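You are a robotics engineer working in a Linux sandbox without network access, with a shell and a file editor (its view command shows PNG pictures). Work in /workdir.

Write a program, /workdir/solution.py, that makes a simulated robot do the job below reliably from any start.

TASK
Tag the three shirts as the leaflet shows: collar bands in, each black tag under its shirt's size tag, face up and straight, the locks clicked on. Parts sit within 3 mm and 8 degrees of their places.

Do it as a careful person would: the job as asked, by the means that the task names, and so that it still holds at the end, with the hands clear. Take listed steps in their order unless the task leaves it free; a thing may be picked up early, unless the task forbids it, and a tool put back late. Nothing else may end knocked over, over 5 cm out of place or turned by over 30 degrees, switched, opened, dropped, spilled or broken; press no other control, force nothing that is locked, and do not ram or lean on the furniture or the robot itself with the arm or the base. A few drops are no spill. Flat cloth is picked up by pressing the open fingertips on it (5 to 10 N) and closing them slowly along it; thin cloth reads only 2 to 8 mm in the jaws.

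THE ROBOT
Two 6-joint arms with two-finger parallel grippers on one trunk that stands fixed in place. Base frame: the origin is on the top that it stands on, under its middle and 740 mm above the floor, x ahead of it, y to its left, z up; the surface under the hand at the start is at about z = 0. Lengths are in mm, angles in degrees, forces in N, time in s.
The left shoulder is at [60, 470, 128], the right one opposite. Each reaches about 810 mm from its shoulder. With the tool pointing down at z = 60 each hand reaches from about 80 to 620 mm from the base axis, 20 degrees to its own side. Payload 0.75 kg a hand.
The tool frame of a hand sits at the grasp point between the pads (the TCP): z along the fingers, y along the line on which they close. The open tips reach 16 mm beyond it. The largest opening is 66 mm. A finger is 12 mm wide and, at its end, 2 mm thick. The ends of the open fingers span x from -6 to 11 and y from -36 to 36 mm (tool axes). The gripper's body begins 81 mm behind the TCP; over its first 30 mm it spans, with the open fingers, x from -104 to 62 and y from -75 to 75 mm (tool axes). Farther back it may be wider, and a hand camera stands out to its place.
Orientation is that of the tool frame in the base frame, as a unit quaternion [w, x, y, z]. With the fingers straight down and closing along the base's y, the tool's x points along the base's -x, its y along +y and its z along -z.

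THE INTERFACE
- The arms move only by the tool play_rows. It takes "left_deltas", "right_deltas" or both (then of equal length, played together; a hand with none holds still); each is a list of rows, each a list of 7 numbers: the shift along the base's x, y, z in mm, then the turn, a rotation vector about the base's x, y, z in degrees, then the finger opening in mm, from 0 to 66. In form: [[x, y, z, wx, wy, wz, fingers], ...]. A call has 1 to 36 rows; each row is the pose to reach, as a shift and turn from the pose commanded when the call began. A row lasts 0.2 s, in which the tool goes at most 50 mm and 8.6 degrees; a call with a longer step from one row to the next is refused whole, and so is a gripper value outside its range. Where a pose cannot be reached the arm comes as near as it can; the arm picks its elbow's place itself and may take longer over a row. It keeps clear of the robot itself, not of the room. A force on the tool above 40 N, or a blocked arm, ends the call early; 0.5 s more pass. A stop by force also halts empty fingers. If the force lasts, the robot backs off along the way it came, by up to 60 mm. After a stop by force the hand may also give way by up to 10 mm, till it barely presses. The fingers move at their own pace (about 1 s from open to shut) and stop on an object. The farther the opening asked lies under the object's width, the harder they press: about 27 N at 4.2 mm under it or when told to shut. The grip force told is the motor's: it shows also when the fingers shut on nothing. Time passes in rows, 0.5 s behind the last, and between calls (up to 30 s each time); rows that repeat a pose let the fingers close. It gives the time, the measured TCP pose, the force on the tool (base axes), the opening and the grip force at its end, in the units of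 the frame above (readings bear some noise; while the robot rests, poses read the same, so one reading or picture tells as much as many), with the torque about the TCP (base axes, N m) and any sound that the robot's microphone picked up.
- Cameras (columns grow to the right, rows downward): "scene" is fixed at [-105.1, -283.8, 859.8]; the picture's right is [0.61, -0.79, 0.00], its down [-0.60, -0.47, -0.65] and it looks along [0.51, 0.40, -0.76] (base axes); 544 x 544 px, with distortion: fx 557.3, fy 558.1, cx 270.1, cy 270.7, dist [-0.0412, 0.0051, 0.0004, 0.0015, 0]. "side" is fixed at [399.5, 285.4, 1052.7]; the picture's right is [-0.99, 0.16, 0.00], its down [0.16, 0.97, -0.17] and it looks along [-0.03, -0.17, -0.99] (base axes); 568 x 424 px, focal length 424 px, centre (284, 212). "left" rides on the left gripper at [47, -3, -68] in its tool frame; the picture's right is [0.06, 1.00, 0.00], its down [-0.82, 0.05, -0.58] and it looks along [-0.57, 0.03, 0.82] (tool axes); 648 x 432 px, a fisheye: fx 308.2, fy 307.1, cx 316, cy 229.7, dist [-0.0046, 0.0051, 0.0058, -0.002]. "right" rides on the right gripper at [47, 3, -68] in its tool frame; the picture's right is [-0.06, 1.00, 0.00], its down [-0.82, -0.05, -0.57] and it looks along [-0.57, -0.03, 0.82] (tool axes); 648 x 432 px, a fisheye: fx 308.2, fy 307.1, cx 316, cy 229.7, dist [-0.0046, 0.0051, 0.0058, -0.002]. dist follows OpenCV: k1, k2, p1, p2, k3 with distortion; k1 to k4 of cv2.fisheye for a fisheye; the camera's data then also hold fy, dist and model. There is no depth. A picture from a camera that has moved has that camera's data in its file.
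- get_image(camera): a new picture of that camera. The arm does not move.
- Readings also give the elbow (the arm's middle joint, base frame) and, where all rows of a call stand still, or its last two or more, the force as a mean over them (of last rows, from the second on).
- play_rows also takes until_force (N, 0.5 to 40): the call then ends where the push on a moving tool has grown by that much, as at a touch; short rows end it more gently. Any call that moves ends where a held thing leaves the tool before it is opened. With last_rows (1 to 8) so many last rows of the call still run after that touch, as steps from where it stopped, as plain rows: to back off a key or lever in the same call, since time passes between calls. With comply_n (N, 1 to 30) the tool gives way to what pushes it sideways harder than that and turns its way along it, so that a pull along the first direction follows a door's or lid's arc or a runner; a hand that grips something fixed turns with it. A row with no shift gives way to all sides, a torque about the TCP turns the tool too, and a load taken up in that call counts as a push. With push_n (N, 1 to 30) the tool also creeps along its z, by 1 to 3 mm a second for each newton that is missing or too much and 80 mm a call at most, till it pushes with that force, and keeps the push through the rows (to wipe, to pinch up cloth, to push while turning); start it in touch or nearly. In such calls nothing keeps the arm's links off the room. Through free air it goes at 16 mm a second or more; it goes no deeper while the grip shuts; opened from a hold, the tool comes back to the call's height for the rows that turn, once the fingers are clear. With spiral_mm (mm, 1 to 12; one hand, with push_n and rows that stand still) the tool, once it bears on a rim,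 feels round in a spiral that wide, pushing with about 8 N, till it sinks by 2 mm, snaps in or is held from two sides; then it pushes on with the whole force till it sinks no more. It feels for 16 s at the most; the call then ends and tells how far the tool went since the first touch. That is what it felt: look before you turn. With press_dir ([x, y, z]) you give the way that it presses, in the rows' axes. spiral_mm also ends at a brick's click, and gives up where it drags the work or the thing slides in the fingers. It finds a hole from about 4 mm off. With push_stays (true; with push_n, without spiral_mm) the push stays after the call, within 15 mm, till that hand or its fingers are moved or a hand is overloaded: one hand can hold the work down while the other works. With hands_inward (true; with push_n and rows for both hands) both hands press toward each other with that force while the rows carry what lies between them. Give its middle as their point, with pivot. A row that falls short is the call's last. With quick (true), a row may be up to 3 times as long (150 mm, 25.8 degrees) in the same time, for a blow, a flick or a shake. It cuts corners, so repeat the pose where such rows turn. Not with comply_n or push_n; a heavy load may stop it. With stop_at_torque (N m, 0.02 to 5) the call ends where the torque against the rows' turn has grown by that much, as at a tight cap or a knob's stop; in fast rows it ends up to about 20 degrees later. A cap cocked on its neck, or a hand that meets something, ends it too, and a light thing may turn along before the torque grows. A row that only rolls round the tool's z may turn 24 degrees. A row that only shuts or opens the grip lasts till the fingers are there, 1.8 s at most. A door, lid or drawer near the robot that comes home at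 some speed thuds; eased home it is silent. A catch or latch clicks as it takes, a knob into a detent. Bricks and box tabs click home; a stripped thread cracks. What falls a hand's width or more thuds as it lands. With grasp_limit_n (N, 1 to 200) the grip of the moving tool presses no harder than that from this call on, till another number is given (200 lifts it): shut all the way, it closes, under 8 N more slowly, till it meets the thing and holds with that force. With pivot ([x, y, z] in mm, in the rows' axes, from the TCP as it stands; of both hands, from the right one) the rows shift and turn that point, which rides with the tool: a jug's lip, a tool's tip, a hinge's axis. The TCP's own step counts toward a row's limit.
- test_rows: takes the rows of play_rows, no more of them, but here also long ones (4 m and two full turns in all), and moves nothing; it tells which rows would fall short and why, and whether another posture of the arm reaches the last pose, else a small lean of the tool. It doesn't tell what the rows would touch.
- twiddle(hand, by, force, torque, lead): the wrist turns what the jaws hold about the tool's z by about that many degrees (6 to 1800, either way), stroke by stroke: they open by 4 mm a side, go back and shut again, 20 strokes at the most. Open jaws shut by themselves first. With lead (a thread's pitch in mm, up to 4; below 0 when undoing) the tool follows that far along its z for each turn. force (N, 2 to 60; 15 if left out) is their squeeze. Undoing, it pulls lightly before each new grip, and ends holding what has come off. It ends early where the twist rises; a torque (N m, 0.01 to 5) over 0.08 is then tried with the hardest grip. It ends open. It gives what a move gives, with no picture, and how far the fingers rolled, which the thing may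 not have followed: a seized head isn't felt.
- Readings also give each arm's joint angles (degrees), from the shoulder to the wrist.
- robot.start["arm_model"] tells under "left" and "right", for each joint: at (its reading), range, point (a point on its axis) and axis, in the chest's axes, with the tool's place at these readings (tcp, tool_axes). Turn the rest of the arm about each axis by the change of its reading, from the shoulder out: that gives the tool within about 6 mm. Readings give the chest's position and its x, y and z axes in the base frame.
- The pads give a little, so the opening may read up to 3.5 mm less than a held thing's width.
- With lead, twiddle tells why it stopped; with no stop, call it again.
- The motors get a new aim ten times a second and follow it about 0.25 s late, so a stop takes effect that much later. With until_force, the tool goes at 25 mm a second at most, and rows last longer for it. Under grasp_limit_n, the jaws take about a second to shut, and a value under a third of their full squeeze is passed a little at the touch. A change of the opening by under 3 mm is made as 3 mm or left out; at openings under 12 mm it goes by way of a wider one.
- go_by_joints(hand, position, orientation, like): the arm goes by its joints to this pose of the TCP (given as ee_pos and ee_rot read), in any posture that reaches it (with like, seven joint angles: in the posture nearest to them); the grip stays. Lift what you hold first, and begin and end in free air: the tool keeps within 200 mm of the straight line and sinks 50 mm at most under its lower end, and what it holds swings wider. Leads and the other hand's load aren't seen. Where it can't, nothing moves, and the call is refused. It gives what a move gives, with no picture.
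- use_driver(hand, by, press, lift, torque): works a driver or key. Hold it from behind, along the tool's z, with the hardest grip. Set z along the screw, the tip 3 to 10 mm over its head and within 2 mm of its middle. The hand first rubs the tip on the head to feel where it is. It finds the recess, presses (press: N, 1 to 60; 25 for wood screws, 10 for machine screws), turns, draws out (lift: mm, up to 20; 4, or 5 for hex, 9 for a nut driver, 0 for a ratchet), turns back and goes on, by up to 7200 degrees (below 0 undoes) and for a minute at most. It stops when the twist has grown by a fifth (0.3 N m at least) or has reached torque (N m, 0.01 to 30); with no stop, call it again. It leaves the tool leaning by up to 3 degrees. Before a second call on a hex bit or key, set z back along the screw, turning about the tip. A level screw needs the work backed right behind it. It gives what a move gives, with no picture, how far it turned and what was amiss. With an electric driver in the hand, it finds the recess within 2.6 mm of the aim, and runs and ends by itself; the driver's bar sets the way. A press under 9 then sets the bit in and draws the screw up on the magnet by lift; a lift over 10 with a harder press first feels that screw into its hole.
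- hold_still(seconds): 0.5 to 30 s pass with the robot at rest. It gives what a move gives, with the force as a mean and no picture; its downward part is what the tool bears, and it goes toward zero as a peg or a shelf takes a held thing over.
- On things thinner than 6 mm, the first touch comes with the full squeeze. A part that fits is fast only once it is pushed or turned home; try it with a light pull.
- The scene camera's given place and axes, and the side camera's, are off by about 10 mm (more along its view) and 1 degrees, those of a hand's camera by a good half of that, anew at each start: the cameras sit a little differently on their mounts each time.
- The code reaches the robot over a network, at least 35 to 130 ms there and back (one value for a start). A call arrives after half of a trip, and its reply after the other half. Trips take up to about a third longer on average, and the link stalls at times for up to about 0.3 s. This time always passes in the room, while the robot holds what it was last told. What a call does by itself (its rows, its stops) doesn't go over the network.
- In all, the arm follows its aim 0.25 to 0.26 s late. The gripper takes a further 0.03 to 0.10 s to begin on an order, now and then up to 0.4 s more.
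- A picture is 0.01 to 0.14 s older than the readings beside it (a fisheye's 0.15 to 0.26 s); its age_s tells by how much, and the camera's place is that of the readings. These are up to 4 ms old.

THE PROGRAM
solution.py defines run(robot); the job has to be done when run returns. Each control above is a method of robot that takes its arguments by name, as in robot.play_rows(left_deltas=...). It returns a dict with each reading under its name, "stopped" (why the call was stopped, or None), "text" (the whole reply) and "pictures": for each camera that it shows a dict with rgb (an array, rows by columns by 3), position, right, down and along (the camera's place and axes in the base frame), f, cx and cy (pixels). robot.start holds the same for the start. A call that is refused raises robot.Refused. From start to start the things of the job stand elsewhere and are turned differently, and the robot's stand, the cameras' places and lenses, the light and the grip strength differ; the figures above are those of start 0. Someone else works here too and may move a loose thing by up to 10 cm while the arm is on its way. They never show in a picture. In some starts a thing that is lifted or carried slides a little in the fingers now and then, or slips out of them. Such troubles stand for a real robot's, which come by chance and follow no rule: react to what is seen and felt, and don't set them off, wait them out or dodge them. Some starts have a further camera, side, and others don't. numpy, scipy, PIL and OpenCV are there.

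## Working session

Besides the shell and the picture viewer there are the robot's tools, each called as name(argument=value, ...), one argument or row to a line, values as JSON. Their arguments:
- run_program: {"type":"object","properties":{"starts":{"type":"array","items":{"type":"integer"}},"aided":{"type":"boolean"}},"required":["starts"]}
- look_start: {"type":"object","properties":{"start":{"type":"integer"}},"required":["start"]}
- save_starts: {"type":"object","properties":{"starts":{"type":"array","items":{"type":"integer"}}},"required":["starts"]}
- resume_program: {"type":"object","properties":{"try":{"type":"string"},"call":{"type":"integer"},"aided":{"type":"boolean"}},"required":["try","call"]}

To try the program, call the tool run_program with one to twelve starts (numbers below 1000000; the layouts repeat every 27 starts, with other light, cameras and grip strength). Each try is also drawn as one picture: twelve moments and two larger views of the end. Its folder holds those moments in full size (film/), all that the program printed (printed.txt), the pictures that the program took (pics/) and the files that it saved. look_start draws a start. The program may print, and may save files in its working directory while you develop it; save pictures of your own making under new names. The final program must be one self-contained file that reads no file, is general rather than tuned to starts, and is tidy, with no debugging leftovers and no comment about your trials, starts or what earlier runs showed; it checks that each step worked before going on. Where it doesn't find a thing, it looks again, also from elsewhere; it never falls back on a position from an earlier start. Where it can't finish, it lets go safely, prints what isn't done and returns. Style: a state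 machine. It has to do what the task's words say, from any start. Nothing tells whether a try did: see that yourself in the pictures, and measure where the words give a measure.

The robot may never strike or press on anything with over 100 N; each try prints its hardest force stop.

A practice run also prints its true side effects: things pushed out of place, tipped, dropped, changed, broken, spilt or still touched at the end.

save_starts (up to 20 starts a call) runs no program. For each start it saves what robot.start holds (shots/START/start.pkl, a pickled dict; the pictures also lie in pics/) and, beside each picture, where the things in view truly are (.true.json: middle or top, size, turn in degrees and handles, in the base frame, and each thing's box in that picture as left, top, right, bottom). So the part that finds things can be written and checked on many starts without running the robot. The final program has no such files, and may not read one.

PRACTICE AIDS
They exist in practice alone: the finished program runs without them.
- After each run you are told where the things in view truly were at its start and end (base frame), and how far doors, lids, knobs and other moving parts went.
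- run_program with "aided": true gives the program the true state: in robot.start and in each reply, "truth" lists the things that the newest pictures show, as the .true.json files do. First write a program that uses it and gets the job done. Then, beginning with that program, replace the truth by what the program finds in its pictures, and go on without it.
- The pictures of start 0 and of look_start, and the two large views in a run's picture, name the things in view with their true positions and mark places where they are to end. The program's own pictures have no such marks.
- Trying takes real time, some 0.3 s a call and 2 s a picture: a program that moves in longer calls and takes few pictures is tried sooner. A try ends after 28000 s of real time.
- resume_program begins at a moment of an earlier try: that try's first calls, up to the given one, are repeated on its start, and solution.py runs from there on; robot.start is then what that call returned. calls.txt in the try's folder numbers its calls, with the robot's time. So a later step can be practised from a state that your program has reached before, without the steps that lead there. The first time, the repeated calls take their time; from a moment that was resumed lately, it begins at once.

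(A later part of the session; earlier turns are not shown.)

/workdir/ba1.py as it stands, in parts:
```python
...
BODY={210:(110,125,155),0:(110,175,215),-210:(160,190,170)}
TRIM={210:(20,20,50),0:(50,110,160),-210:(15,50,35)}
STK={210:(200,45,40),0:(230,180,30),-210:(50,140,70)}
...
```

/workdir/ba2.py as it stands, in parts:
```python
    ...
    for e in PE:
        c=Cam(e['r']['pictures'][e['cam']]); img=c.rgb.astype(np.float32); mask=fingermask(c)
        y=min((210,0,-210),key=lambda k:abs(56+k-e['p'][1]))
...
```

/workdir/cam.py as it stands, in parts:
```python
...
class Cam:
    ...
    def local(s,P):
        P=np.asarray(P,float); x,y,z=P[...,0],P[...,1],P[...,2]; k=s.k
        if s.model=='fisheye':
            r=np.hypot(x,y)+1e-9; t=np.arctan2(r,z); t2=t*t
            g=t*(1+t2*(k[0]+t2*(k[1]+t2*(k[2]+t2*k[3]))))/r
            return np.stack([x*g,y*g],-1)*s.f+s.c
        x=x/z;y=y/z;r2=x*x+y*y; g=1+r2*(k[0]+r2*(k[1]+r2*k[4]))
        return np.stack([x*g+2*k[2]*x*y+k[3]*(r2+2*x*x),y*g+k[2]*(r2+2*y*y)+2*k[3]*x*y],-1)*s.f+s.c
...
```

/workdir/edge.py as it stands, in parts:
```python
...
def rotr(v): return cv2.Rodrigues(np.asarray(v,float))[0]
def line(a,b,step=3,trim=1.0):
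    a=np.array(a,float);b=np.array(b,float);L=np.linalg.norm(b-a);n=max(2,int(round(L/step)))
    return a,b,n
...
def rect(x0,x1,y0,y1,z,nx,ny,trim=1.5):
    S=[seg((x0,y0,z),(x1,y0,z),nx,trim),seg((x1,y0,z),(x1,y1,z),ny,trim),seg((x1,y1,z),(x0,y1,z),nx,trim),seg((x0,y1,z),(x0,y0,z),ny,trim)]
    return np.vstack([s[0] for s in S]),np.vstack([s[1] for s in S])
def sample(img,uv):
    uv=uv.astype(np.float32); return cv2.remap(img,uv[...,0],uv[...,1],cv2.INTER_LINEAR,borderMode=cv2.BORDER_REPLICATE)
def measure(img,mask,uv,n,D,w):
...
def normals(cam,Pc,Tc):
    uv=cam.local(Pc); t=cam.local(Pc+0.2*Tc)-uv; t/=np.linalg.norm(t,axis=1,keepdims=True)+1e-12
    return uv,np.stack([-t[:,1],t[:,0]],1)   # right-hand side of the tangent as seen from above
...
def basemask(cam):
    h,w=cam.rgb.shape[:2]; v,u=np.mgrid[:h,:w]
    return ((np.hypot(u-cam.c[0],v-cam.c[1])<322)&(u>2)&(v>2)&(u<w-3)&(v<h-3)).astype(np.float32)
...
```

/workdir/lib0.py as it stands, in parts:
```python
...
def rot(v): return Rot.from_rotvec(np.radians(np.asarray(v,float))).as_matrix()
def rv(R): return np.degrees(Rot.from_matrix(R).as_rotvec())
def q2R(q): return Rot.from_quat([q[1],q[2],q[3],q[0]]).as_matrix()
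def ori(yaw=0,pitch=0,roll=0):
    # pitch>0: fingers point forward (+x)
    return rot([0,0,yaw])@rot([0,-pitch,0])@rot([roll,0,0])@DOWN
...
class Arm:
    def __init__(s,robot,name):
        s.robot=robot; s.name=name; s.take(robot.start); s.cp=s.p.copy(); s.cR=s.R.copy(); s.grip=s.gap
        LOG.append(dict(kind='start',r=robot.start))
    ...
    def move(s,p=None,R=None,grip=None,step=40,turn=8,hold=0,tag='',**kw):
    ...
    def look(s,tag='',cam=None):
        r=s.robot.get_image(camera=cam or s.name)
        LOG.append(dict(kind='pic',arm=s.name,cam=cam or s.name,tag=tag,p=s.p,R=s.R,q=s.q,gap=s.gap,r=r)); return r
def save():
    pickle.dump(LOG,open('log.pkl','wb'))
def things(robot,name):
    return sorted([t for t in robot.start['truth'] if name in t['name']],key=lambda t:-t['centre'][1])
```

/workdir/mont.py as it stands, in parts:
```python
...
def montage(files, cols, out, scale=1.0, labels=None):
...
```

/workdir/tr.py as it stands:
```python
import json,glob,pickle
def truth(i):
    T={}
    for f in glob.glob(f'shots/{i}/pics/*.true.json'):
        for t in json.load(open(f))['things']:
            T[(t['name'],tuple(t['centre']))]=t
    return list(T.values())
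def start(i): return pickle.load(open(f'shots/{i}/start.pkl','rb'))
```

```bash
cd /workdir; cat > ba3.py <<'E'
from ba1 import *
par=dict(sx=-45,sy=58,sr=16,sz=0.,szy=0,szx=0,lx0=-74,lx1=-48.5,ly0=-93.5,ly1=-28.5,lz=0,lzy=0,lzyy=0,lzx=0,pw=12.7,nx0=56,nx1=65.5,nw=6.2,nz=0.3,
 f0=-4,f1=3.7,f2=15.5,f3=31,f4=48,fz=0,fzy=0,fzyy=0,pzxx=0)
FY=np.array([17,27,38,48,56.])
def own(p,k):
    b,tr,st=[np.array(x[k],float) for x in (BODY,TRIM,STK)]
    S=arc((p['sx'],p['sy'],p['sz']),p['sr'],p['sr'],32); S[0][:,2]+=p['szy']*(S[0][:,1]-58)/16+p['szx']*(S[0][:,0]+45)/16
    Lb=rect(p['lx0'],p['lx1'],p['ly0'],p['ly1'],p['lz'],6,14); u=(Lb[0][:,1]+60)/32; Lb[0][:,2]+=p['lzy']*u+p['lzyy']*u*u+p['lzx']*(Lb[0][:,0]+60)/12
    A=seg((-125,-p['pw'],0),(-12,-p['pw'],0),30); B=seg((-12,p['pw'],0),(-125,p['pw'],0),30)
    for Q in(A,B): Q[0][:,2]+=p['pzxx']*(Q[0][:,0]+12)*(Q[0][:,0]+125)/56**2
    parts=[(S,b-st),(Lb,b-[15,15,25]),(A,b-tr),(B,b-tr),(rect(p['nx0'],p['nx1'],-p['nw'],p['nw'],p['nz'],4,5),np.array([-1.,-1,-1]))]
    cs=CubicSpline(FY,[p['f%d'%i] for i in range(5)]); y=np.linspace(16,56,22); u=(y-16)/40
    for s in(1,-1):
        P=np.stack([cs(y),s*y,p['fz']+p['fzy']*u+p['fzyy']*u*u],1); T=-s*np.stack([cs(y,1),s+0*y,0*y],1); T/=np.linalg.norm(T,axis=1,keepdims=True)
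        parts.append(((P,T),b-tr))
    return np.vstack([a[0] for a,_ in parts]),np.vstack([a[1] for a,_ in parts]),np.vstack([np.tile(d,(len(a[0]),1)) for a,d in parts])
def bundle(V,par,names,own,rounds=4,widths=(6,4,3,2.5),gauge=None):
    for rnd in range(rounds):
        def unpack(x): return {**par,**dict(zip(names,x))}
        def res(x):
            p=unpack(x); Ps={y:own(p,y)[0] for y in set(v['y'] for v in V)}; out=[]
            for i,v in enumerate(V):
                d=x[len(names)+6*i:][:6]; u=v['inf']['use']&(abs(v['inf']['r'])<3.5)
                uv=v['c'].local(Ps[v['y']][u]@(rotr(d[:3]/100)@v['R']).T+v['t']+d[3:])
                out.append(((v['inf']['m'][u]-uv)*v['inf']['n'][u]).sum(1))
            return out
        x=np.r_[[par[k] for k in names],np.zeros(6*len(V))]
        for it in range(5):
            r0=res(x); r=np.concatenate(r0); J=np.zeros((len(r),len(x))); idx=np.r_[0,np.cumsum([len(a) for a in r0])]
            for j in range(len(names)):
                y=x.copy(); y[j]+=1e-3; J[:,j]=(np.concatenate(res(y))-r)*1e3
            for j in range(6):
                y=x.copy(); y[len(names)+j::6]+=1e-3; d=(np.concatenate(res(y))-r)*1e3
                for i in range(len(V)): J[idx[i]:idx[i+1],len(names)+6*i+j]=d[idx[i]:idx[i+1]]
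            W=1/(1+(r/0.5)**2); x=x-np.linalg.solve(J.T@(J*W[:,None])+1e-2*np.eye(len(x)),J.T@(W*r))
        par=unpack(x)
        for i,v in enumerate(V):
            d=x[len(names)+6*i:][:6]
            v['R'],v['t'],v['inf']=fit(v['c'],v['img'],v['mask'],own(par,v['y']),rotr(d[:3]/100)@v['R'],v['t']+d[3:],widths=widths)
    print({k:round(float(x),2) for k,x in par.items()},np.median(abs(r)))
    return par
if __name__=='__main__':
    _,V=pickle.load(open('ba2.pkl','rb'))
    for v in V: v['R'],v['t'],v['inf']=fit(v['c'],v['img'],v['mask'],own(par,v['y']),v['R'],v['t']*1.06)
    par=bundle(V,par,[k for k in par if k not in('f0','sr')],own,5)
    pickle.dump((par,V),open('ba3.pkl','wb'))
    for v in V:
        c=v['c']; Rc=v['R'].T; pc=-Rc@v['t']+[347,56+v['y'],22]; e=v['e']
        if e['tag']=='survey': print(e['arm'][0],e['tag'],e['p'],v['inf']['inl'].sum(),v['inf']['use'].sum(),'%.2f'%np.median(abs(v['inf']['r'][v['inf']['use']])),'dp',pc-c.p,'dR',rv(Rc@c.R.T))
E
time python3 ba3.py
```

```text
{'sx': -44.45, 'sy': 58.21, 'sr': 16.0, 'sz': -0.11, 'szy': -0.1, 'szx': -0.13, 'lx0': -73.23, 'lx1': -47.6, 'ly0': -94.2, 'ly1': -28.46, 'lz': -1.18, 'lzy': 0.34, 'lzyy': 0.63, 'lzx': -0.16, 'pw': 12.8, 'nx0': 57.23, 'nx1': 66.7, 'nw': 6.21, 'nz': 0.36, 'f0': -4.0, 'f1': 4.13, 'f2': 16.44, 'f3': 31.22, 'f4': 46.8, 'fz': -0.94, 'fzy': 0.09, 'fzyy': -0.77, 'pzxx': 0.04} 0.11080640313448828
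l survey [331.1 265.1 196.4] 177 182 0.14 dp [ 6.3  -3.35  4.34] dR [ 2.12  1.   -0.39]
l survey [309.4 267.6 119.8] 169 174 0.14 dp [ 1.48 -2.85  3.07] dR [ 1.74  0.2  -1.13]
l survey [353.6 266.4 112.7] 125 129 0.07 dp [ 1.35 -3.95  3.08] dR [ 2.    0.24 -1.05]
l survey [373.4 268.1  79.1] 73 78 0.09 dp [ 0.57 -4.44  2.84] dR [ 2.04  0.23 -1.27]
l survey [347.  267.8  64.8] 122 125 0.09 dp [ 0.56 -4.57  2.52] dR [ 1.86  0.19 -1.44]
l survey [358.4 306.8  74.6] 143 144 0.10 dp [-1.34 -3.3   3.48] dR [ 2.46  0.09 -1.39]
l survey [337.4 307.1  76.9] 90 111 0.26 dp [ 3.1  -7.09  6.49] dR [ 5.65  1.99 -2.36]
l survey [267.9 270.   96.5] 148 151 0.17 dp [ 0.8  -3.37  2.95] dR [ 1.6  -0.21 -1.4 ]
l survey [331.9  60.2 201.1] 179 185 0.12 dp [4.97 0.11 3.75] dR [ 1.13 -0.16  0.37]
l survey [310.3  58.2 104.9] 170 179 0.13 dp [ 2.57 -1.08  2.36] dR [ 1.21 -0.55 -0.54]
l survey [357.2  58.7 109.5] 121 127 0.11 dp [ 2.36 -1.79  2.8 ] dR [ 1.41 -0.55 -0.37]
l survey [376.8  58.5  77.5] 66 73 0.11 dp [ 1.14 -2.68  1.85] dR [ 1.88 -0.83 -0.57]
l survey [349.4  61.3  52.5] 115 118 0.10 dp [ 1.42 -2.4   1.91] dR [ 1.48 -0.67 -0.83]
l survey [357.5  97.3  65.6] 136 136 0.09 dp [-0.34 -1.46  3.22] dR [ 2.38 -0.85 -0.93]
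l survey [337.3  98.   66.9] 85 102 0.21 dp [ 3.37 -4.16  6.62] dR [ 5.32  0.59 -1.98]
l survey [268.4  59.6 101.5] 154 161 0.17 dp [ 1.76 -1.26  3.38] dR [ 0.93 -0.92 -0.88]
r survey [ 329.5 -153.3  203.9] 178 184 0.11 dp [7.12 2.   0.68] dR [2.87 2.16 1.48]
r survey [ 311.5 -155.1  123.3] 175 184 0.11 dp [ 4.79  2.32 -0.34] dR [2.86 1.8  0.67]
r survey [ 355.9 -156.4  116.1] 125 129 0.10 dp [ 5.33  1.41 -0.62] dR [2.77 1.86 0.84]
r survey [ 376.7 -156.1   83.2] 65 72 0.15 dp [ 5.98  1.59 -1.85] dR [2.78 1.51 0.72]
r survey [ 350.1 -157.2   65.2] 110 113 0.14 dp [ 5.34  1.36 -1.6 ] dR [2.77 1.57 0.43]
r survey [ 358.7 -195.4   75.1] 112 120 0.11 dp [ 6.97  3.5  -3.6 ] dR [3.05 1.69 0.56]
r survey [ 337.8 -196.3   76.2] 123 130 0.11 dp [ 6.19  6.57 -3.04] dR [2.92 1.39 0.36]
r survey [ 268.5 -158.   103. ] 148 154 0.12 dp [4.12 1.98 0.  ] dR [2.35 2.1  0.46]
real	0m6.794s
user	0m9.178s
sys	0m0.479s
```

```bash
cd /workdir; cat > t.py <<'E'
from ba3 import *
par,V=pickle.load(open('ba3.pkl','rb'))
def view(v,o,a,b,w,h,res):
    u,vv=np.meshgrid(np.arange(-w/2,w/2,res),np.arange(h/2,-h/2,-res))
    P=np.array(o)+u[...,None]*np.array(a)+vv[...,None]*np.array(b)
    uv=v['c'].local(P@v['R'].T+v['t']).astype(np.float32)
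    im=cv2.remap(v['c'].rgb,uv[...,0],uv[...,1],cv2.INTER_CUBIC)[...,::-1].astype(float)
    im=np.clip(255*(im/np.percentile(im,99.5))**0.6,0,255).astype(np.uint8)
    for k in range(-40,41,5):
        r=int((h/2-k)/res); cv2.line(im,(0,r),(8,r),(0,0,255)); cv2.putText(im,str(k+int(np.dot(o,b))),(10,r+4),0,0.35,(0,0,255))
        r=int((w/2+k)/res); cv2.line(im,(r,0),(r,8),(0,0,255)); cv2.putText(im,str(k+int(np.dot(o,a))),(r-6,20),0,0.35,(0,0,255))
    return im
ims=[view(V[i],(0,0,10),(1,0,0),(0,0,1),30,36,0.1) for i in(5,6,29,30,38,39)]
ims+=[view(V[i],(0,0,0),(0,-1,0),(1,0,0),30,36,0.1) for i in(0,3,10,27,36,35)]
montage(ims,6,'v/a.png')
E
python3 t.py
```

```text
(no output)
```

View /workdir/v/a.png

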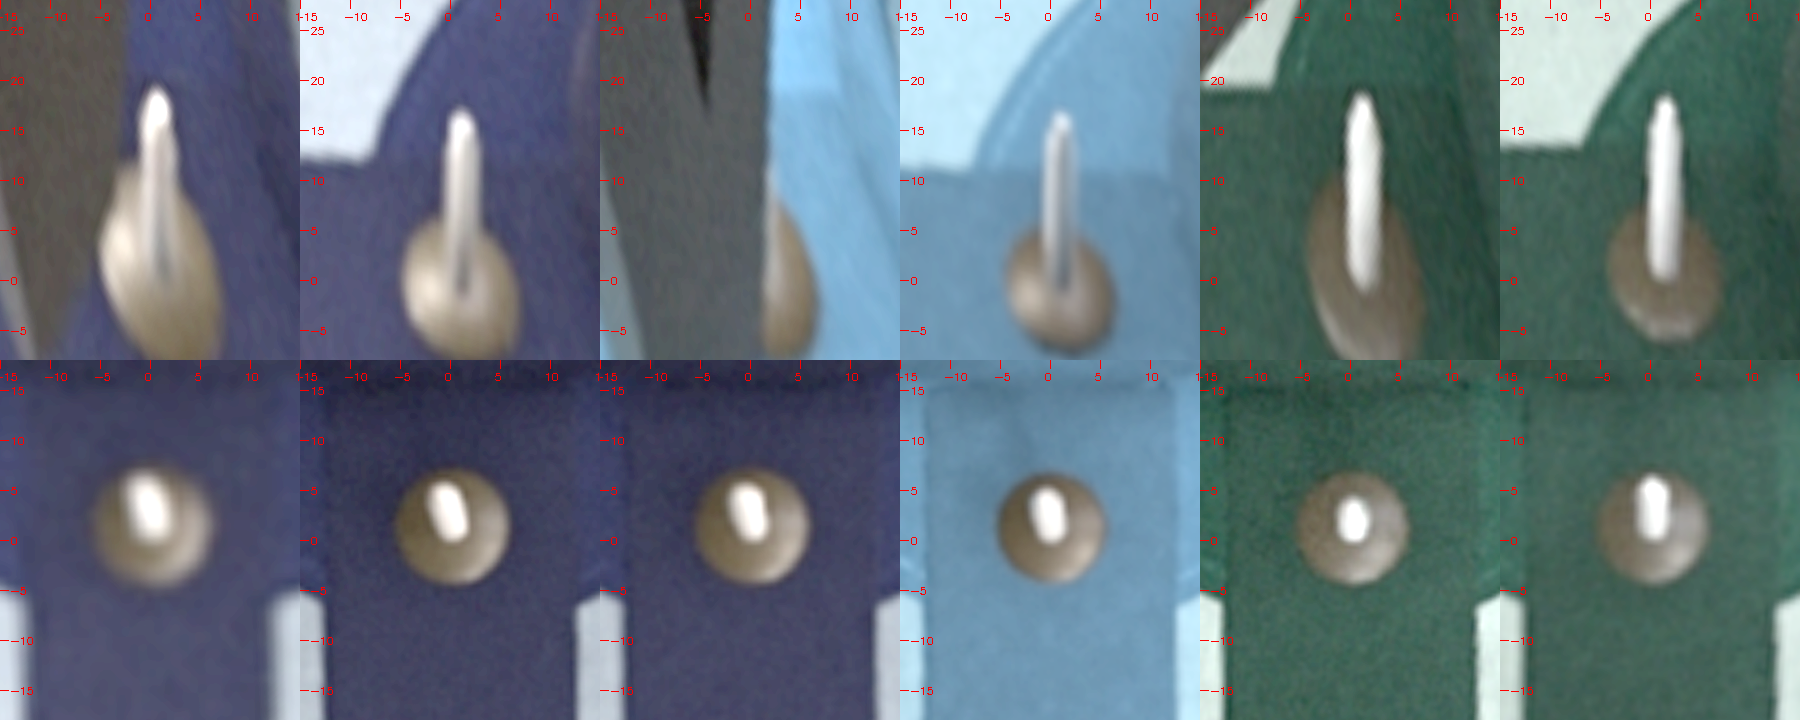

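```bash
cd /workdir; cat > t.py <<'E'
from ba3 import *
L=pickle.load(open('runs/005_start6/log.pkl','rb'))
ims=[]
for i in (10,11):
    r=L[i][1]; p=list(r['pictures'].values())[0]; im=p['rgb'][...,::-1].astype(float)
    im=np.clip(255*(im/120)**0.55,0,255).astype(np.uint8)
    im=cv2.resize(im[140:432,120:520],None,fx=2.4,fy=2.4,interpolation=cv2.INTER_CUBIC)
    for u in range(140,520,20): cv2.putText(im,str(u),(int((u-120+.5)*2.4)-10,12),0,0.35,(0,0,255)); cv2.line(im,(int((u-120+.5)*2.4),14),(int((u-120+.5)*2.4),22),(0,0,255))
    for v in range(160,432,20): cv2.putText(im,str(v),(10,int((v-140+.5)*2.4)+4),0,0.35,(0,0,255)); cv2.line(im,(0,int((v-140+.5)*2.4)),(8,int((v-140+.5)*2.4)),(0,0,255))
    ims.append(im)
montage(ims,2,'v/a.png')
E
python3 t.py
```

```text
(no output)
```

View /workdir/v/a.png

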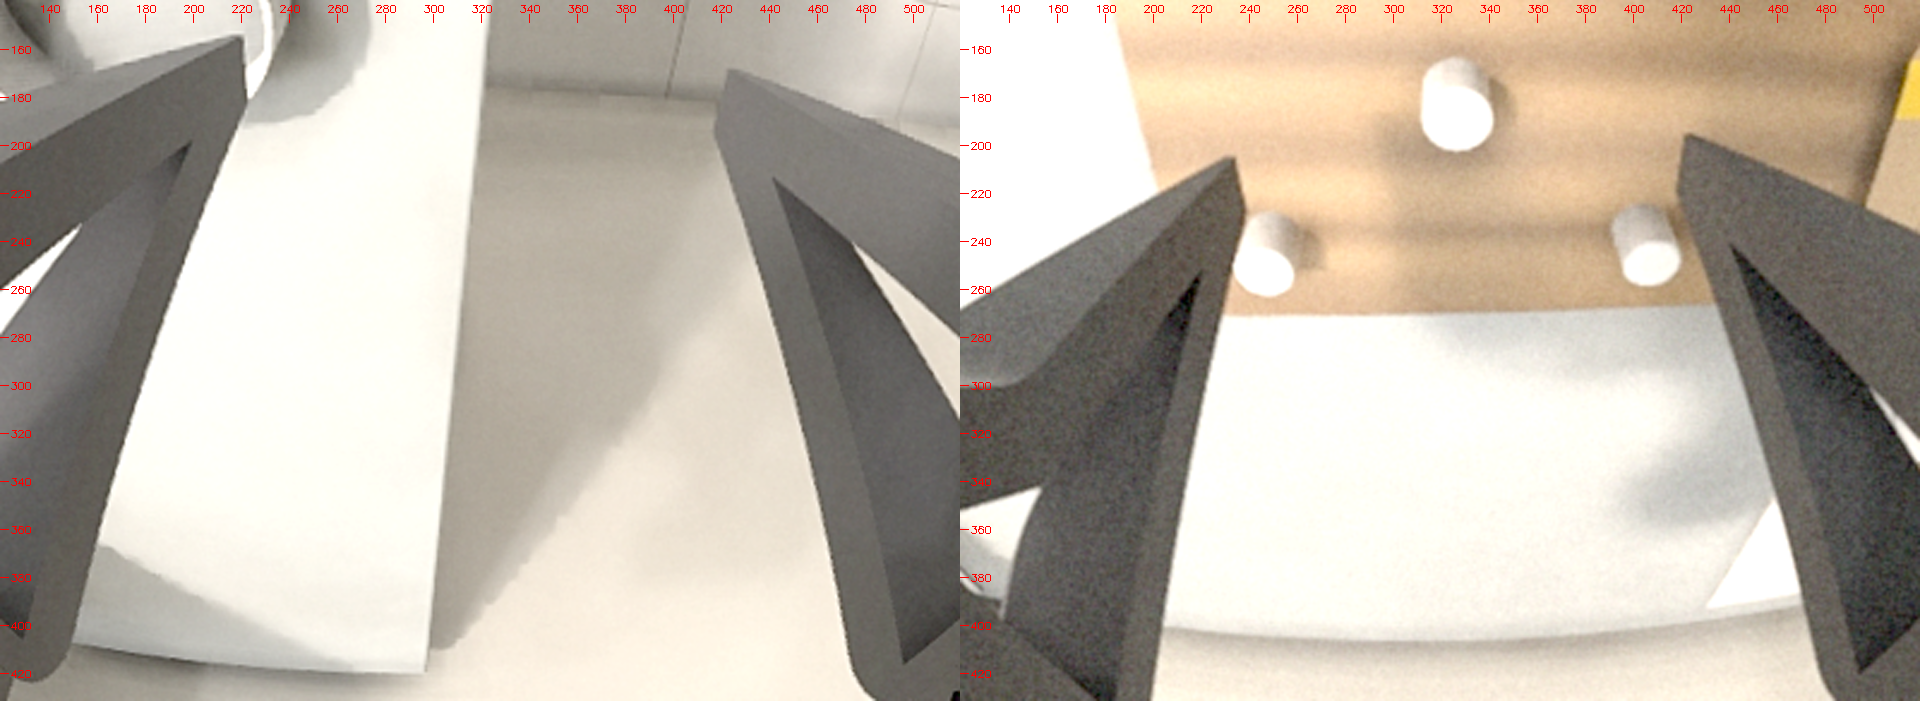

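```bash
cd /workdir; cat > e3.py <<'E'
def run(robot):
    L=Arm(robot,'left'); Rr=Arm(robot,'right')
    B=things(robot,'shirt board')[0]; c=np.array(B['centre']); c[2]=0; yaw=B['yaw']+90; RB=rot([0,0,yaw])
    def at(x,y,z): return c+RB@np.array([x,y,z])
    def xy(t,dx,dy,z): return np.array([t['centre'][0]+dx,t['centre'][1]+dy,z])
    Rr.move([300,-300,250],ori())
    Rr.move([330,-330,130],ori(-20,-20))
    for g in (66,55,30,13,0):
        Rr.move(grip=g,hold=6); Rr.look('gap')
    Rr.move(grip=66,hold=3)
    lk=things(robot,'tag lock')
    for t in lk[1:]:
        for dx,z in((0,90),(0,50)):
            Rr.move(xy(t,dx,0,z),ori(),hold=2); Rr.look('lock')
    Rr.move([300,-300,250],ori())
    L.move([330,470,200],ori(0,-20))
    L.move([330,470,110],ori(0,-20))
    for g in (66,55,30,13,0):
        L.move(grip=g,hold=6); L.look('gap')
    L.move(grip=66,hold=3)
    b=things(robot,'collar band'); b.sort(key=lambda t:t['centre'][0])
    for t in b[1:]:
        for dx,z,yw in((20,130,0),(10,65,0),(0,65,50)):
            L.move(xy(t,dx,0,z),ori(yw),hold=2); L.look('band')
    L.move([400,400,150],ori())
    tags=[t for t in things(robot,'tag') if t['name'].endswith('tag')]
    for t in tags[:4]:
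        for dx,dy,z,yw,pt in((0,0,80,0,0),(0,0,50,0,15),(-10,20,55,-60,15)):
            if t['centre'][1]<130 and pt==0: continue
            L.move(xy(t,dx,dy,z),ori(yw,pt),hold=2); L.look('tag')
    L.move(at(60,210,120),ori())
    for x,y,z,yw,pt in((85,210,75,0,0),(70,230,65,-60,15),(70,190,65,60,15),(70,230,60,-90,35),(60,20,65,-60,15),(85,0,75,0,0)):
        L.move(at(x,y,z),ori(yw+yaw,pt),hold=2); L.look('collar')
    save()
E
cat lib0.py e3.py > solution.py
```

```text
(no output)
```

run_program(
  starts=[0,7],
  aided=true,
)

```text
start 0: the program ran to its end; ended at 100 s after 83 calls; force stops 0; side effects: none; picture: runs/007_start0/film.png
truly, at the start (base frame, mm): shirt board middle [294.0, 43.0, 20.0], turned -92.0 degrees; collar band middle [208.0, 466.0, 10.0], turned -82.0 degrees; black hang tag middle [505.0, 344.0, 14.0], turned -91.0 degrees; size six tag middle [502.0, 98.0, 14.0], turned -91.0 degrees; collar band middle [288.0, 494.0, 10.0], turned -81.0 degrees; black hang tag middle [502.0, 180.0, 14.0], turned -91.0 degrees; size four tag middle [501.0, -66.0, 14.0], turned -91.0 degrees; collar band middle [481.0, 470.0, 10.0], turned -94.0 degrees; black hang tag middle [498.0, 16.0, 14.0], turned -91.0 degrees; size eight tag middle [503.0, 262.0, 14.0], turned -91.0 degrees; tag lock middle [516.0, -146.0, 12.0], turned 89.0 degrees; tag lock middle [479.0, -187.0, 12.0], turned 89.0 degrees; tag lock middle [514.0, -230.0, 12.0], turned 89.0 degrees; tag rack middle [502.0, 64.0, 7.0], turned -91.0 degrees; thumb nut middle [310.0, -425.0, 7.0], turned 90.0 degrees; eyelet middle [370.0, -425.0, 8.0], turned 90.0 degrees
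truly, at the end (base frame, mm): shirt board middle [294.0, 43.0, 20.0], turned -92.0 degrees; collar band middle [208.0, 466.0, 10.0], turned -82.0 degrees; black hang tag middle [505.0, 344.0, 14.0], turned -91.0 degrees; size six tag middle [500.0, 96.0, 14.0], turned -91.0 degrees; collar band middle [288.0, 494.0, 10.0], turned -81.0 degrees; black hang tag middle [501.0, 180.0, 14.0], turned -91.0 degrees; size four tag middle [501.0, -66.0, 14.0], turned -91.0 degrees; collar band middle [481.0, 470.0, 10.0], turned -94.0 degrees; black hang tag middle [498.0, 16.0, 14.0], turned -91.0 degrees; size eight tag middle [503.0, 262.0, 14.0], turned -91.0 degrees; tag lock middle [516.0, -146.0, 12.0], turned 89.0 degrees; tag lock middle [479.0, -187.0, 12.0], turned 89.0 degrees; tag lock middle [514.0, -230.0, 12.0], turned 89.0 degrees; tag rack middle [502.0, 64.0, 7.0], turned -91.0 degrees; thumb nut middle [310.0, -425.0, 7.0], turned 90.0 degrees; thumb nut middle [250.0, -425.0, 7.0], turned 90.0 degrees

start 7: the program crashed; ended at 0 s after 1 calls; force stops 0; side effects: none; picture: runs/007_start7/film.png
truly, at the start (base frame, mm): shirt board middle [267.0, 82.0, 20.0], turned -95.0 degrees; collar band middle [230.0, 497.0, 10.0], turned -106.0 degrees; black hang tag middle [488.0, 364.0, 14.0], turned -89.0 degrees; size six tag middle [492.0, 118.0, 14.0], turned -89.0 degrees; collar band middle [311.0, 468.0, 10.0], turned -94.0 degrees; black hang tag middle [489.0, 200.0, 14.0], turned -89.0 degrees; size four tag middle [495.0, -46.0, 14.0], turned -89.0 degrees; collar band middle [417.0, 478.0, 10.0], turned -63.0 degrees; black hang tag middle [491.0, 36.0, 14.0], turned -89.0 degrees; size eight tag middle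 [489.0, 282.0, 14.0], turned -89.0 degrees; tag lock middle [513.0, -126.0, 12.0], turned 91.0 degrees; tag lock middle [477.0, -169.0, 12.0], turned 91.0 degrees; tag lock middle [514.0, -210.0, 12.0], turned 91.0 degrees; tag rack middle [493.0, 84.0, 7.0], turned -89.0 degrees; thumb nut middle [310.0, -425.0, 7.0], turned 90.0 degrees; eyelet middle [370.0, -425.0, 8.0], turned 90.0 degrees
truly, at the end (base frame, mm): shirt board middle [267.0, 82.0, 20.0], turned -95.0 degrees; collar band middle [230.0, 497.0, 10.0], turned -106.0 degrees; black hang tag middle [488.0, 364.0, 14.0], turned -89.0 degrees; size six tag middle [492.0, 118.0, 14.0], turned -89.0 degrees; collar band middle [311.0, 468.0, 10.0], turned -94.0 degrees; black hang tag middle [489.0, 200.0, 14.0], turned -89.0 degrees; size four tag middle [495.0, -46.0, 14.0], turned -89.0 degrees; collar band middle [417.0, 478.0, 10.0], turned -63.0 degrees; black hang tag middle [491.0, 36.0, 14.0], turned -89.0 degrees; size eight tag middle [489.0, 282.0, 14.0], turned -89.0 degrees; tag lock middle [513.0, -126.0, 12.0], turned 91.0 degrees; tag lock middle [477.0, -169.0, 12.0], turned 91.0 degrees; tag lock middle [514.0, -210.0, 12.0], turned 91.0 degrees; tag rack middle [493.0, 84.0, 7.0], turned -89.0 degrees; thumb nut middle [310.0, -425.0, 7.0], turned 90.0 degrees; eyelet middle [370.0, -425.0, 8.0], turned 90.0 degrees
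Traceback (most recent call last):
  File "solution.py", line 46, in run
    Rr.move([300,-300,250],ori())
    ~~~~~~~^^^^^^^^^^^^^^^^^^^^^^
  File "solution.py", line 28, in move
    r=s.robot.play_rows(**{s.name+'_deltas':rows},**kw)
Refused: 66.1 is not a number from 0 to 66
```

```bash
cd /workdir; sed -i 's/s.grip=s.gap$/s.grip=66/' lib0.py; cat > t.py <<'E'
from ba3 import *
L=pickle.load(open('runs/007_start0/log.pkl','rb'))
P=[e for e in L if e['kind']=='pic']
def g(e):
    im=e['r']['pictures'][e['cam']]['rgb'][...,::-1].astype(float); return np.clip(255*(im/np.percentile(im,98))**0.7,0,255).astype(np.uint8)
G=[e for e in P if e['tag']=='gap']; print([e['gap'] for e in G])
montage([cv2.rotate(g(e),cv2.ROTATE_180) for e in [G[0],G[3],G[9]]+[e for e in P if e['tag']=='band'][1:6:2]+[e for e in P if e['tag']=='collar'][0:4:1][1:]],3,'v/a.png')
E
python3 t.py
```

```text
[66.0, 55.0, 30.0, 13.0, 0.0, 66.0, 55.0, 30.0, 13.0, 0.0]
```

View /workdir/v/a.png

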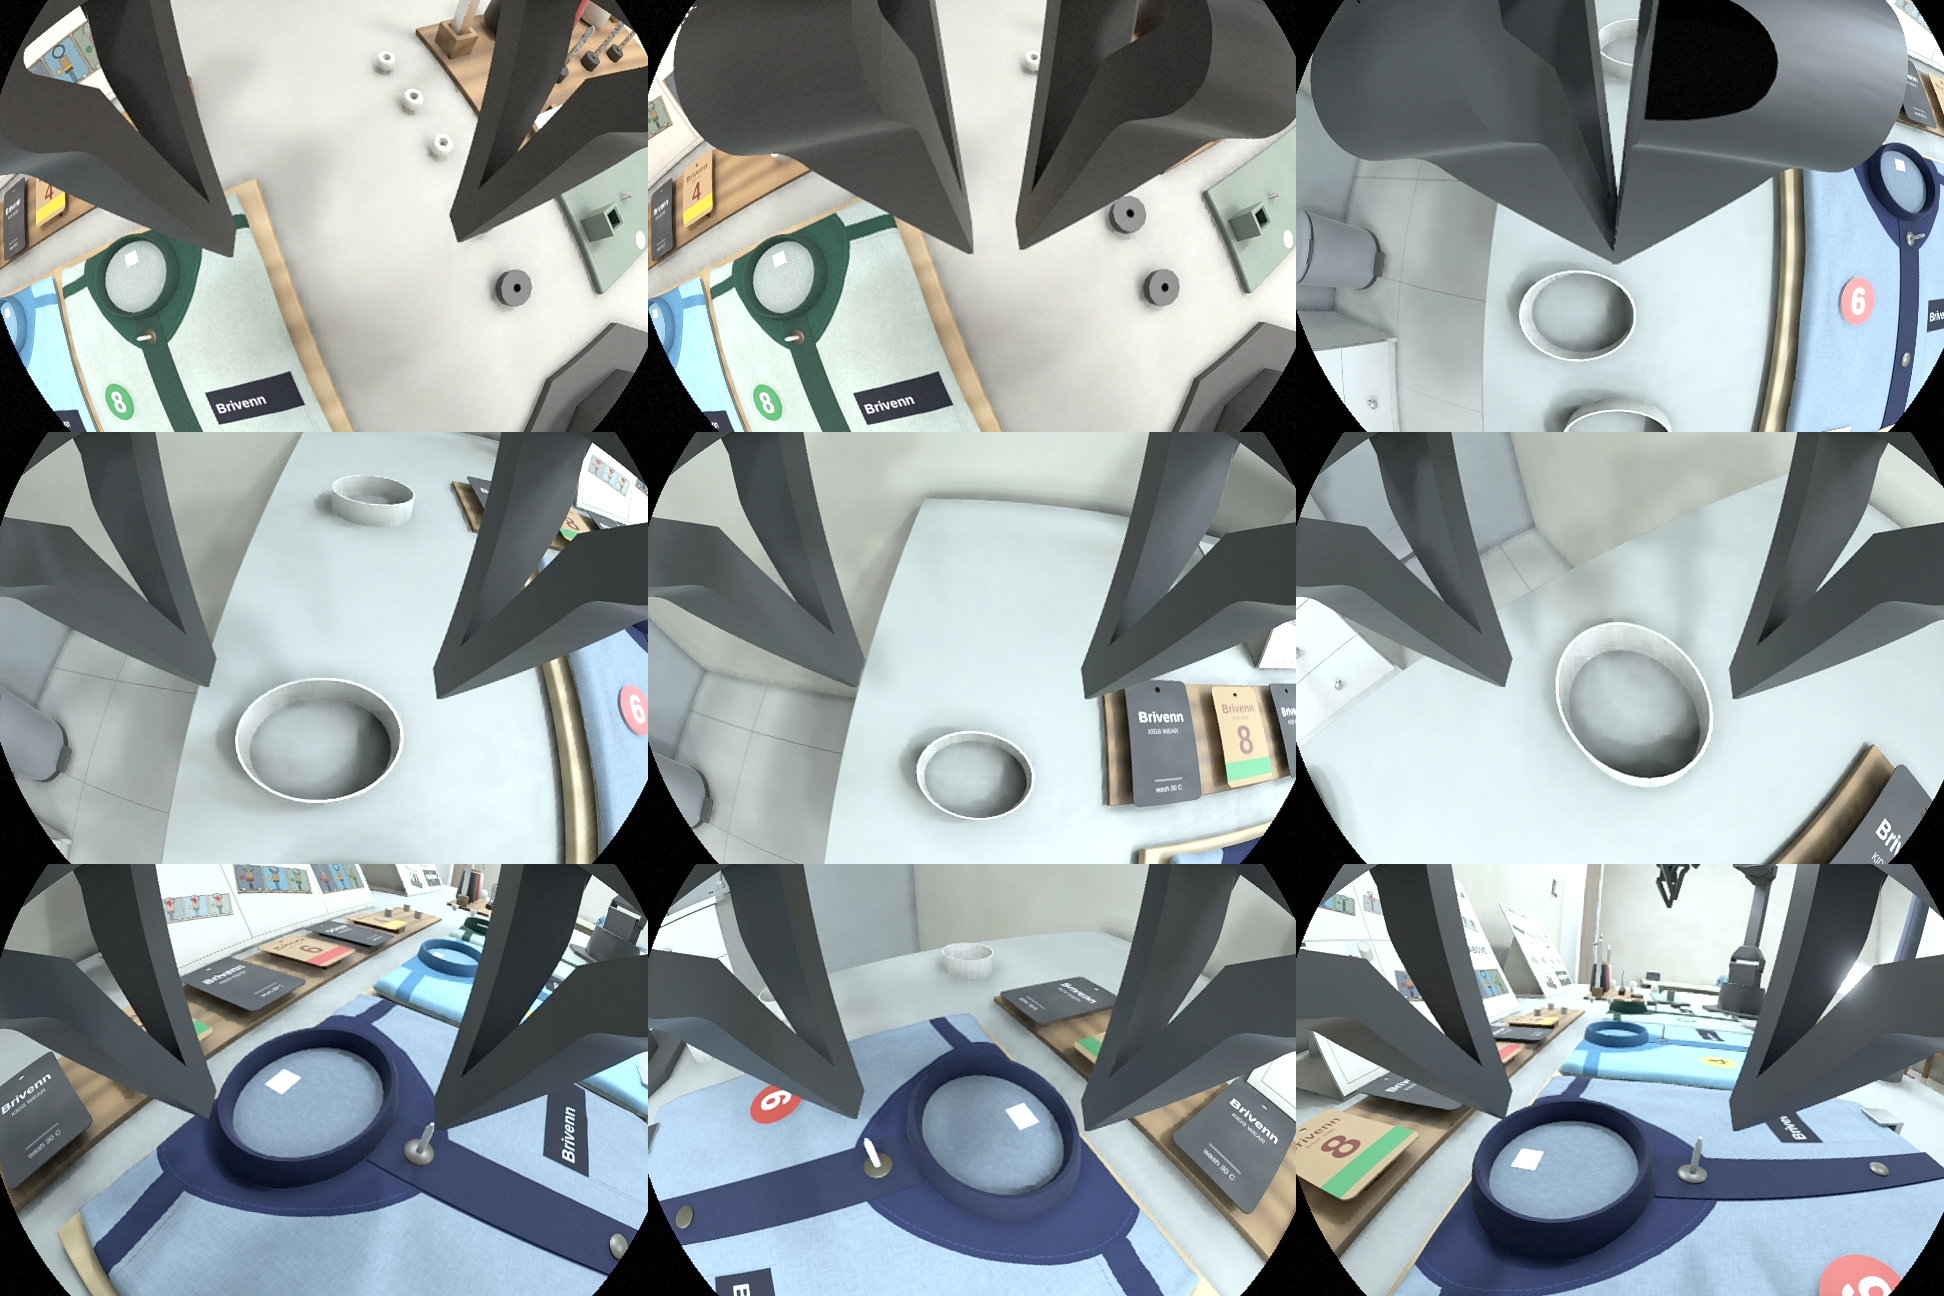

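```bash
cd /workdir; cat > fing.py <<'E'
from ba3 import *
from tr import start
fpar=dict(xa=6,za=16,ya=0,xb=-6,zb=16,yb=0,cx=-14,cy=1.5,ex=6,ey=1.5,dx=20,dy=18)
def fing(p,g):
    parts=[]
    for s in(1,-1):
        A=np.array([p['xa'],s*(g/2+p['ya']),p['za']]);B=np.array([p['xb'],s*(g/2+p['yb']),p['zb']])
        C=np.array([p['cx'],s*(g/2+p['cy']),-30]);E=np.array([p['ex'],s*(g/2+p['ey']),16]);D=np.array([p['dx'],s*(g/2+p['dy']),-10])
        for a,b,n in((D,E,16),(A,B,8),(B,C,24)):
            P,T=seg(a,b,n,1.5); parts.append((P,T*s))
    return np.vstack([a[0] for a in parts]),np.vstack([a[1] for a in parts]),-np.ones((96,3))
def mount(pic,p,R):
    c=Cam(pic); return c.R.T@R, c.R.T@(p-c.p)   # tool in camera
def fcoarse(c,img,m,R,t):
    P,T,D=m; b=cv2.GaussianBlur(img.mean(2),(0,0),2); b=np.log(b+10); best=None
    G=np.stack(np.meshgrid(*[np.arange(-14,14.1,1.5)]*3,indexing='ij'),-1).reshape(-1,1,3)
    Pc=(P[None]+G)@R.T+t; uv=c.local(Pc); tt=c.local(Pc+0.2*T@R.T)-uv; tt/=np.linalg.norm(tt,axis=-1,keepdims=True); n=np.stack([-tt[...,1],tt[...,0]],-1)
    s=np.clip(sample(b,uv-2*n)-sample(b,uv+2*n),-.5,.5).sum(1)
    return t+R@G[np.argmax(s),0]
if __name__=='__main__':
    V=[]
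    def add(pic,p,R,g,key,arm):
        c=Cam(pic); img=c.rgb.astype(np.float32); R0,t0=mount(pic,p,R); V.append(dict(c=c,img=img,mask=basemask(c),R0=R0,t0=t0,y=g,key=key,arm=arm))
    L=pickle.load(open('runs/007_start0/log.pkl','rb'))
    for e in L:
        if e['kind']=='pic' and e['tag']=='gap' and e['gap']>10: add(e['r']['pictures'][e['cam']],e['p'],e['R'],e['gap'],(0,e['arm']),e['arm'])
    for i in range(40):
        s=start(i)
        for a in('left','right'): add(s['pictures'][a],np.array(s[a+'_ee_pos']),q2R(s[a+'_ee_rot']),66,(i,a),a)
    for a in('left','right'):
        v=[v for v in V if v['arm']==a]; R0=Rot.from_matrix([x['R0'] for x in v]).mean().as_matrix(); t0=np.mean([x['t0'] for x in v],0)
        print(a,-R0.T@t0,R0,np.std([x['t0'] for x in v],0))
        for x in v: x['R0'],x['t0']=R0,t0
    keys=sorted(set(v['key'] for v in V)); X={k:np.zeros(6) for k in keys}
    def pose(v,x): return v['R0']@rotr(x[:3]/100),v['t0']+v['R0']@x[3:]
    for rnd in range(7):
        if rnd in(0,2):
            for v in V:
                if v['y']>60: X[v['key']]=np.r_[0,0,0,v['R0'].T@(fcoarse(v['c'],v['img'],fing(fpar,66),v['R0'],v['t0'])-v['t0'])]
        for v in V:
            R,t=pose(v,X[v['key']]); P,T,D=fing(fpar,v['y']); uv,n=normals(v['c'],P@R.T+t,T@R.T)
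            off,st=measure(v['img'],v['mask'],uv,n,D,[20,12,8,6,4,3,3][rnd]); v['m']=uv+off[:,None]*n; v['n']=n; v['u']=st>12
        names=[k for k in fpar if k not in('za',)]
        def res(x):
            p={**fpar,**dict(zip(names,x))}; out=[]
            for v in V:
                k=keys.index(v['key']); R,t=pose(v,x[len(names)+6*k:][:6]); uv=v['c'].local(fing(p,v['y'])[0]@R.T+t)
                out.append(((v['m']-uv)*v['n']).sum(1)*v['u'])
            return np.concatenate(out)
        x=np.r_[[fpar[k] for k in names],np.concatenate([X[k] for k in keys])]
        pr=np.r_[np.zeros(len(names)),np.tile([1/0.9**2]*3+[1/4**2]*3,len(keys))]*0.3
        for it in range(4):
            r=res(x); J=np.zeros((len(r),len(x)))
            for j in range(len(names)):
                y=x.copy(); y[j]+=1e-3; J[:,j]=(res(y)-r)*1e3
            for j in range(6):
                y=x.copy(); y[len(names)+j::6]+=1e-3; d=(res(y)-r)*1e3
                for i,v in enumerate(V): J[96*i:96*i+96,len(names)+6*keys.index(v['key'])+j]=d[96*i:96*i+96]
            W=1/(1+(r/[5,3,2,1,.5,.5,.5][rnd])**2); x=x-np.linalg.solve(J.T@(J*W[:,None])+np.diag(pr+1e-3),J.T@(W*r)+pr*x)
        fpar.update(zip(names,x)); X={k:x[len(names)+6*i:][:6] for i,k in enumerate(keys)}
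        print({k:round(float(x),2) for k,x in fpar.items()},np.median(abs(r[r!=0])))
    A=np.array(list(X.values())); print(A.mean(0),A.std(0),abs(A).max(0))
    r=r.reshape(-1,96); print(np.array([np.mean((abs(a)<1)&(a!=0)) for a in r])); print(np.median(r[8:],0)); print(r[:8,16:24].mean(1),r[:8,64:72].mean(1))
    pickle.dump((fpar,X),open('fing.pkl','wb'))
E
time python3 fing.py
```

```text
left [ 48.54  -3.75 -68.95] [[ 0.06  1.   -0.  ]
 [-0.82  0.05 -0.57]
 [-0.57  0.03  0.82]] [0.16 0.19 0.12]
right [ 46.76   3.41 -68.17] [[-0.06  1.    0.  ]
 [-0.82 -0.05 -0.57]
 [-0.57 -0.03  0.82]] [0.13 0.22 0.26]
{'xa': -17.55, 'za': 16.0, 'ya': -3.4, 'xb': -2.26, 'zb': 30.92, 'yb': 0.44, 'cx': 0.94, 'cy': -4.53, 'ex': 17.26, 'ey': 13.48, 'dx': 29.92, 'dy': 27.8} 3.6493202206338298
{'xa': -11.98, 'za': 16.0, 'ya': -2.29, 'xb': -4.98, 'zb': 34.81, 'yb': 1.82, 'cx': 2.32, 'cy': -4.73, 'ex': 13.46, 'ey': 3.83, 'dx': 26.26, 'dy': 14.15} 2.8209540646075366
{'xa': -4.39, 'za': 16.0, 'ya': -4.23, 'xb': 2.79, 'zb': 35.98, 'yb': 0.55, 'cx': 9.72, 'cy': -5.26, 'ex': 23.1, 'ey': 11.39, 'dx': 35.03, 'dy': 20.05} 1.6597742405680667
{'xa': -5.43, 'za': 16.0, 'ya': -3.39, 'xb': 3.0, 'zb': 31.06, 'yb': 0.6, 'cx': 10.06, 'cy': -5.39, 'ex': 20.7, 'ey': 4.65, 'dx': 33.03, 'dy': 18.7} 1.31736669697781
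{'xa': -7.66, 'za': 16.0, 'ya': -3.54, 'xb': 3.59, 'zb': 28.6, 'yb': 0.26, 'cx': 10.67, 'cy': -5.79, 'ex': 20.38, 'ey': 2.57, 'dx': 32.55, 'dy': 16.27} 0.8417748418769702
{'xa': -11.04, 'za': 16.0, 'ya': -3.68, 'xb': 4.48, 'zb': 26.54, 'yb': -0.36, 'cx': 11.05, 'cy': -6.05, 'ex': 20.03, 'ey': -0.74, 'dx': 32.22, 'dy': 14.1} 0.5297043859113084
{'xa': -13.72, 'za': 16.0, 'ya': -3.74, 'xb': 5.31, 'zb': 24.74, 'yb': -0.9, 'cx': 11.35, 'cy': -6.24, 'ex': 19.76, 'ey': -2.71, 'dx': 31.83, 'dy': 11.81} 0.517017797055462
[ 0.1   0.    0.02  0.01 -0.4  -0.04] [0.93 0.76 0.97 5.42 8.68 9.08] [ 1.99  1.7   2.8  15.63 14.31 15.97]
[0.08 0.02 0.03 0.09 0.1  0.03 0.03 0.09 0.25 0.08 0.16 0.19 0.25 0.1  0.22 0.23 0.28 0.22 0.28 0.17 0.3  0.2  0.22 0.16 0.15 0.21 0.3  0.16 0.2  0.22 0.25 0.15 0.09
 0.22 0.29 0.18 0.11 0.14 0.25 0.15 0.24 0.18 0.33 0.15 0.21 0.18 0.22 0.24 0.18 0.16 0.17 0.15 0.3  0.2  0.17 0.26 0.24 0.2  0.25 0.12 0.2  0.18 0.2  0.17 0.15 0.12
 0.15 0.1  0.19 0.1  0.15 0.19 0.23 0.11 0.22 0.25 0.23 0.19 0.27 0.16 0.2  0.2  0.18 0.18 0.25 0.17 0.16 0.23]
[0. 0. 0. 0. 0. 0. 0. 0. 0. 0. 0. 0. 0. 0. 0. 0. 0. 0. 0. 0. 0. 0. 0. 0. 0. 0. 0. 0. 0. 0. 0. 0. 0. 0. 0. 0. 0. 0. 0. 0. 0. 0. 0. 0. 0. 0. 0. 0. 0. 0. 0. 0. 0. 0. 0. 0.
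 0. 0. 0. 0. 0. 0. 0. 0. 0. 0. 0. 0. 0. 0. 0. 0. 0. 0. 0. 0. 0. 0. 0. 0. 0. 0. 0. 0. 0. 0. 0. 0. 0. 0. 0. 0. 0. 0. 0. 0.]
[ 0.01 -0.04 -0.24  0.01  0.    0.    0.    0.01] [0.   0.   0.   0.   0.33 0.03 0.   0.  ]
real	0m28.769s
user	0m30.363s
sys	0m2.507s
```

```bash
cd /workdir; sed -i 's/,-np.ones((96,3))/,np.ones((96,3))/; s/s=np.clip(sample(b,uv-2\*n)-sample(b,uv+2\*n)/s=np.clip(sample(b,uv+2*n)-sample(b,uv-2*n)/' fing.py; time python3 fing.py
```

```text
left [ 48.54  -3.75 -68.95] [[ 0.06  1.   -0.  ]
 [-0.82  0.05 -0.57]
 [-0.57  0.03  0.82]] [0.16 0.19 0.12]
right [ 46.76   3.41 -68.17] [[-0.06  1.    0.  ]
 [-0.82 -0.05 -0.57]
 [-0.57 -0.03  0.82]] [0.13 0.22 0.26]
{'xa': -16.84, 'za': 16.0, 'ya': -0.69, 'xb': -0.86, 'zb': 9.34, 'yb': -0.67, 'cx': -16.14, 'cy': 4.05, 'ex': 6.97, 'ey': -0.04, 'dx': 17.84, 'dy': 16.45} 1.1761085616867621
{'xa': -31.65, 'za': 16.0, 'ya': -0.63, 'xb': -1.6, 'zb': 6.93, 'yb': 0.0, 'cx': -14.42, 'cy': 3.65, 'ex': 6.39, 'ey': 8.53, 'dx': 13.43, 'dy': 14.91} 0.7009499051575023
{'xa': -45.11, 'za': 16.0, 'ya': -3.58, 'xb': -2.31, 'zb': 8.66, 'yb': 0.42, 'cx': -16.4, 'cy': 4.42, 'ex': 8.72, 'ey': 2.39, 'dx': 14.29, 'dy': 12.65} 0.14368053302451655
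{'xa': -37.15, 'za': 16.0, 'ya': -3.33, 'xb': -2.19, 'zb': 11.03, 'yb': 0.41, 'cx': -17.16, 'cy': 4.61, 'ex': 9.52, 'ey': 2.08, 'dx': 14.73, 'dy': 13.31} 0.08977780193835026
{'xa': -31.28, 'za': 16.0, 'ya': -1.97, 'xb': -2.17, 'zb': 10.92, 'yb': 0.41, 'cx': -17.07, 'cy': 4.57, 'ex': 9.49, 'ey': 1.96, 'dx': 14.64, 'dy': 13.32} 0.0706226504382614
{'xa': -37.41, 'za': 16.0, 'ya': -2.88, 'xb': -2.15, 'zb': 10.88, 'yb': 0.4, 'cx': -17.07, 'cy': 4.57, 'ex': 9.48, 'ey': 1.93, 'dx': 14.63, 'dy': 13.3} 0.06869535553485467
{'xa': -38.51, 'za': 16.0, 'ya': -3.01, 'xb': -2.15, 'zb': 10.87, 'yb': 0.4, 'cx': -17.06, 'cy': 4.57, 'ex': 9.47, 'ey': 1.94, 'dx': 14.63, 'dy': 13.28} 0.0682433893962883
[ 0.28  0.    0.03  0.01 -0.2   0.01] [0.59 0.55 0.81 4.74 3.33 6.77] [ 1.81  1.42  4.4  14.54  9.57 15.87]
[0.71 0.76 0.8  0.83 0.78 0.77 0.83 0.83 0.74 0.83 0.74 0.78 0.73 0.82 0.8  0.78 0.73 0.78 0.75 0.82 0.67 0.77 0.72 0.78 0.75 0.85 0.79 0.77 0.53 0.79 0.8  0.76 0.8
 0.74 0.8  0.74 0.78 0.75 0.85 0.8  0.78 0.82 0.76 0.84 0.7  0.77 0.62 0.79 0.67 0.71 0.8  0.8  0.73 0.78 0.83 0.81 0.7  0.76 0.79 0.83 0.82 0.78 0.82 0.75 0.78 0.77
 0.77 0.8  0.77 0.79 0.8  0.8  0.79 0.81 0.78 0.71 0.55 0.81 0.78 0.75 0.76 0.71 0.57 0.78 0.82 0.83 0.86 0.73]
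[-0.    0.   -0.    0.    0.    0.   -0.01  0.    0.    0.01  0.03  0.01 -0.    0.    0.   -0.01  0.    0.    0.    0.    0.    0.    0.    0.    0.    0.    0.    0.
  0.    0.    0.    0.    0.    0.    0.    0.    0.   -0.02 -0.02 -0.03 -0.01 -0.03 -0.03 -0.01 -0.04  0.01  0.   -0.01  0.   -0.    0.01  0.    0.    0.01  0.    0.
  0.01  0.   -0.01  0.   -0.    0.    0.   -0.02  0.    0.    0.    0.    0.    0.    0.    0.   -0.   -0.01 -0.   -0.    0.   -0.01 -0.   -0.01 -0.03 -0.01  0.01 -0.02
  0.   -0.02  0.01 -0.01  0.01 -0.02  0.01  0.01  0.    0.02  0.01  0.03]
[-0.32 -0.11  0.    0.    0.    0.    0.    0.  ] [ 0.    0.    0.    0.    0.    0.    0.   -0.19]
real	0m28.531s
user	0m30.213s
sys	0m2.396s
```

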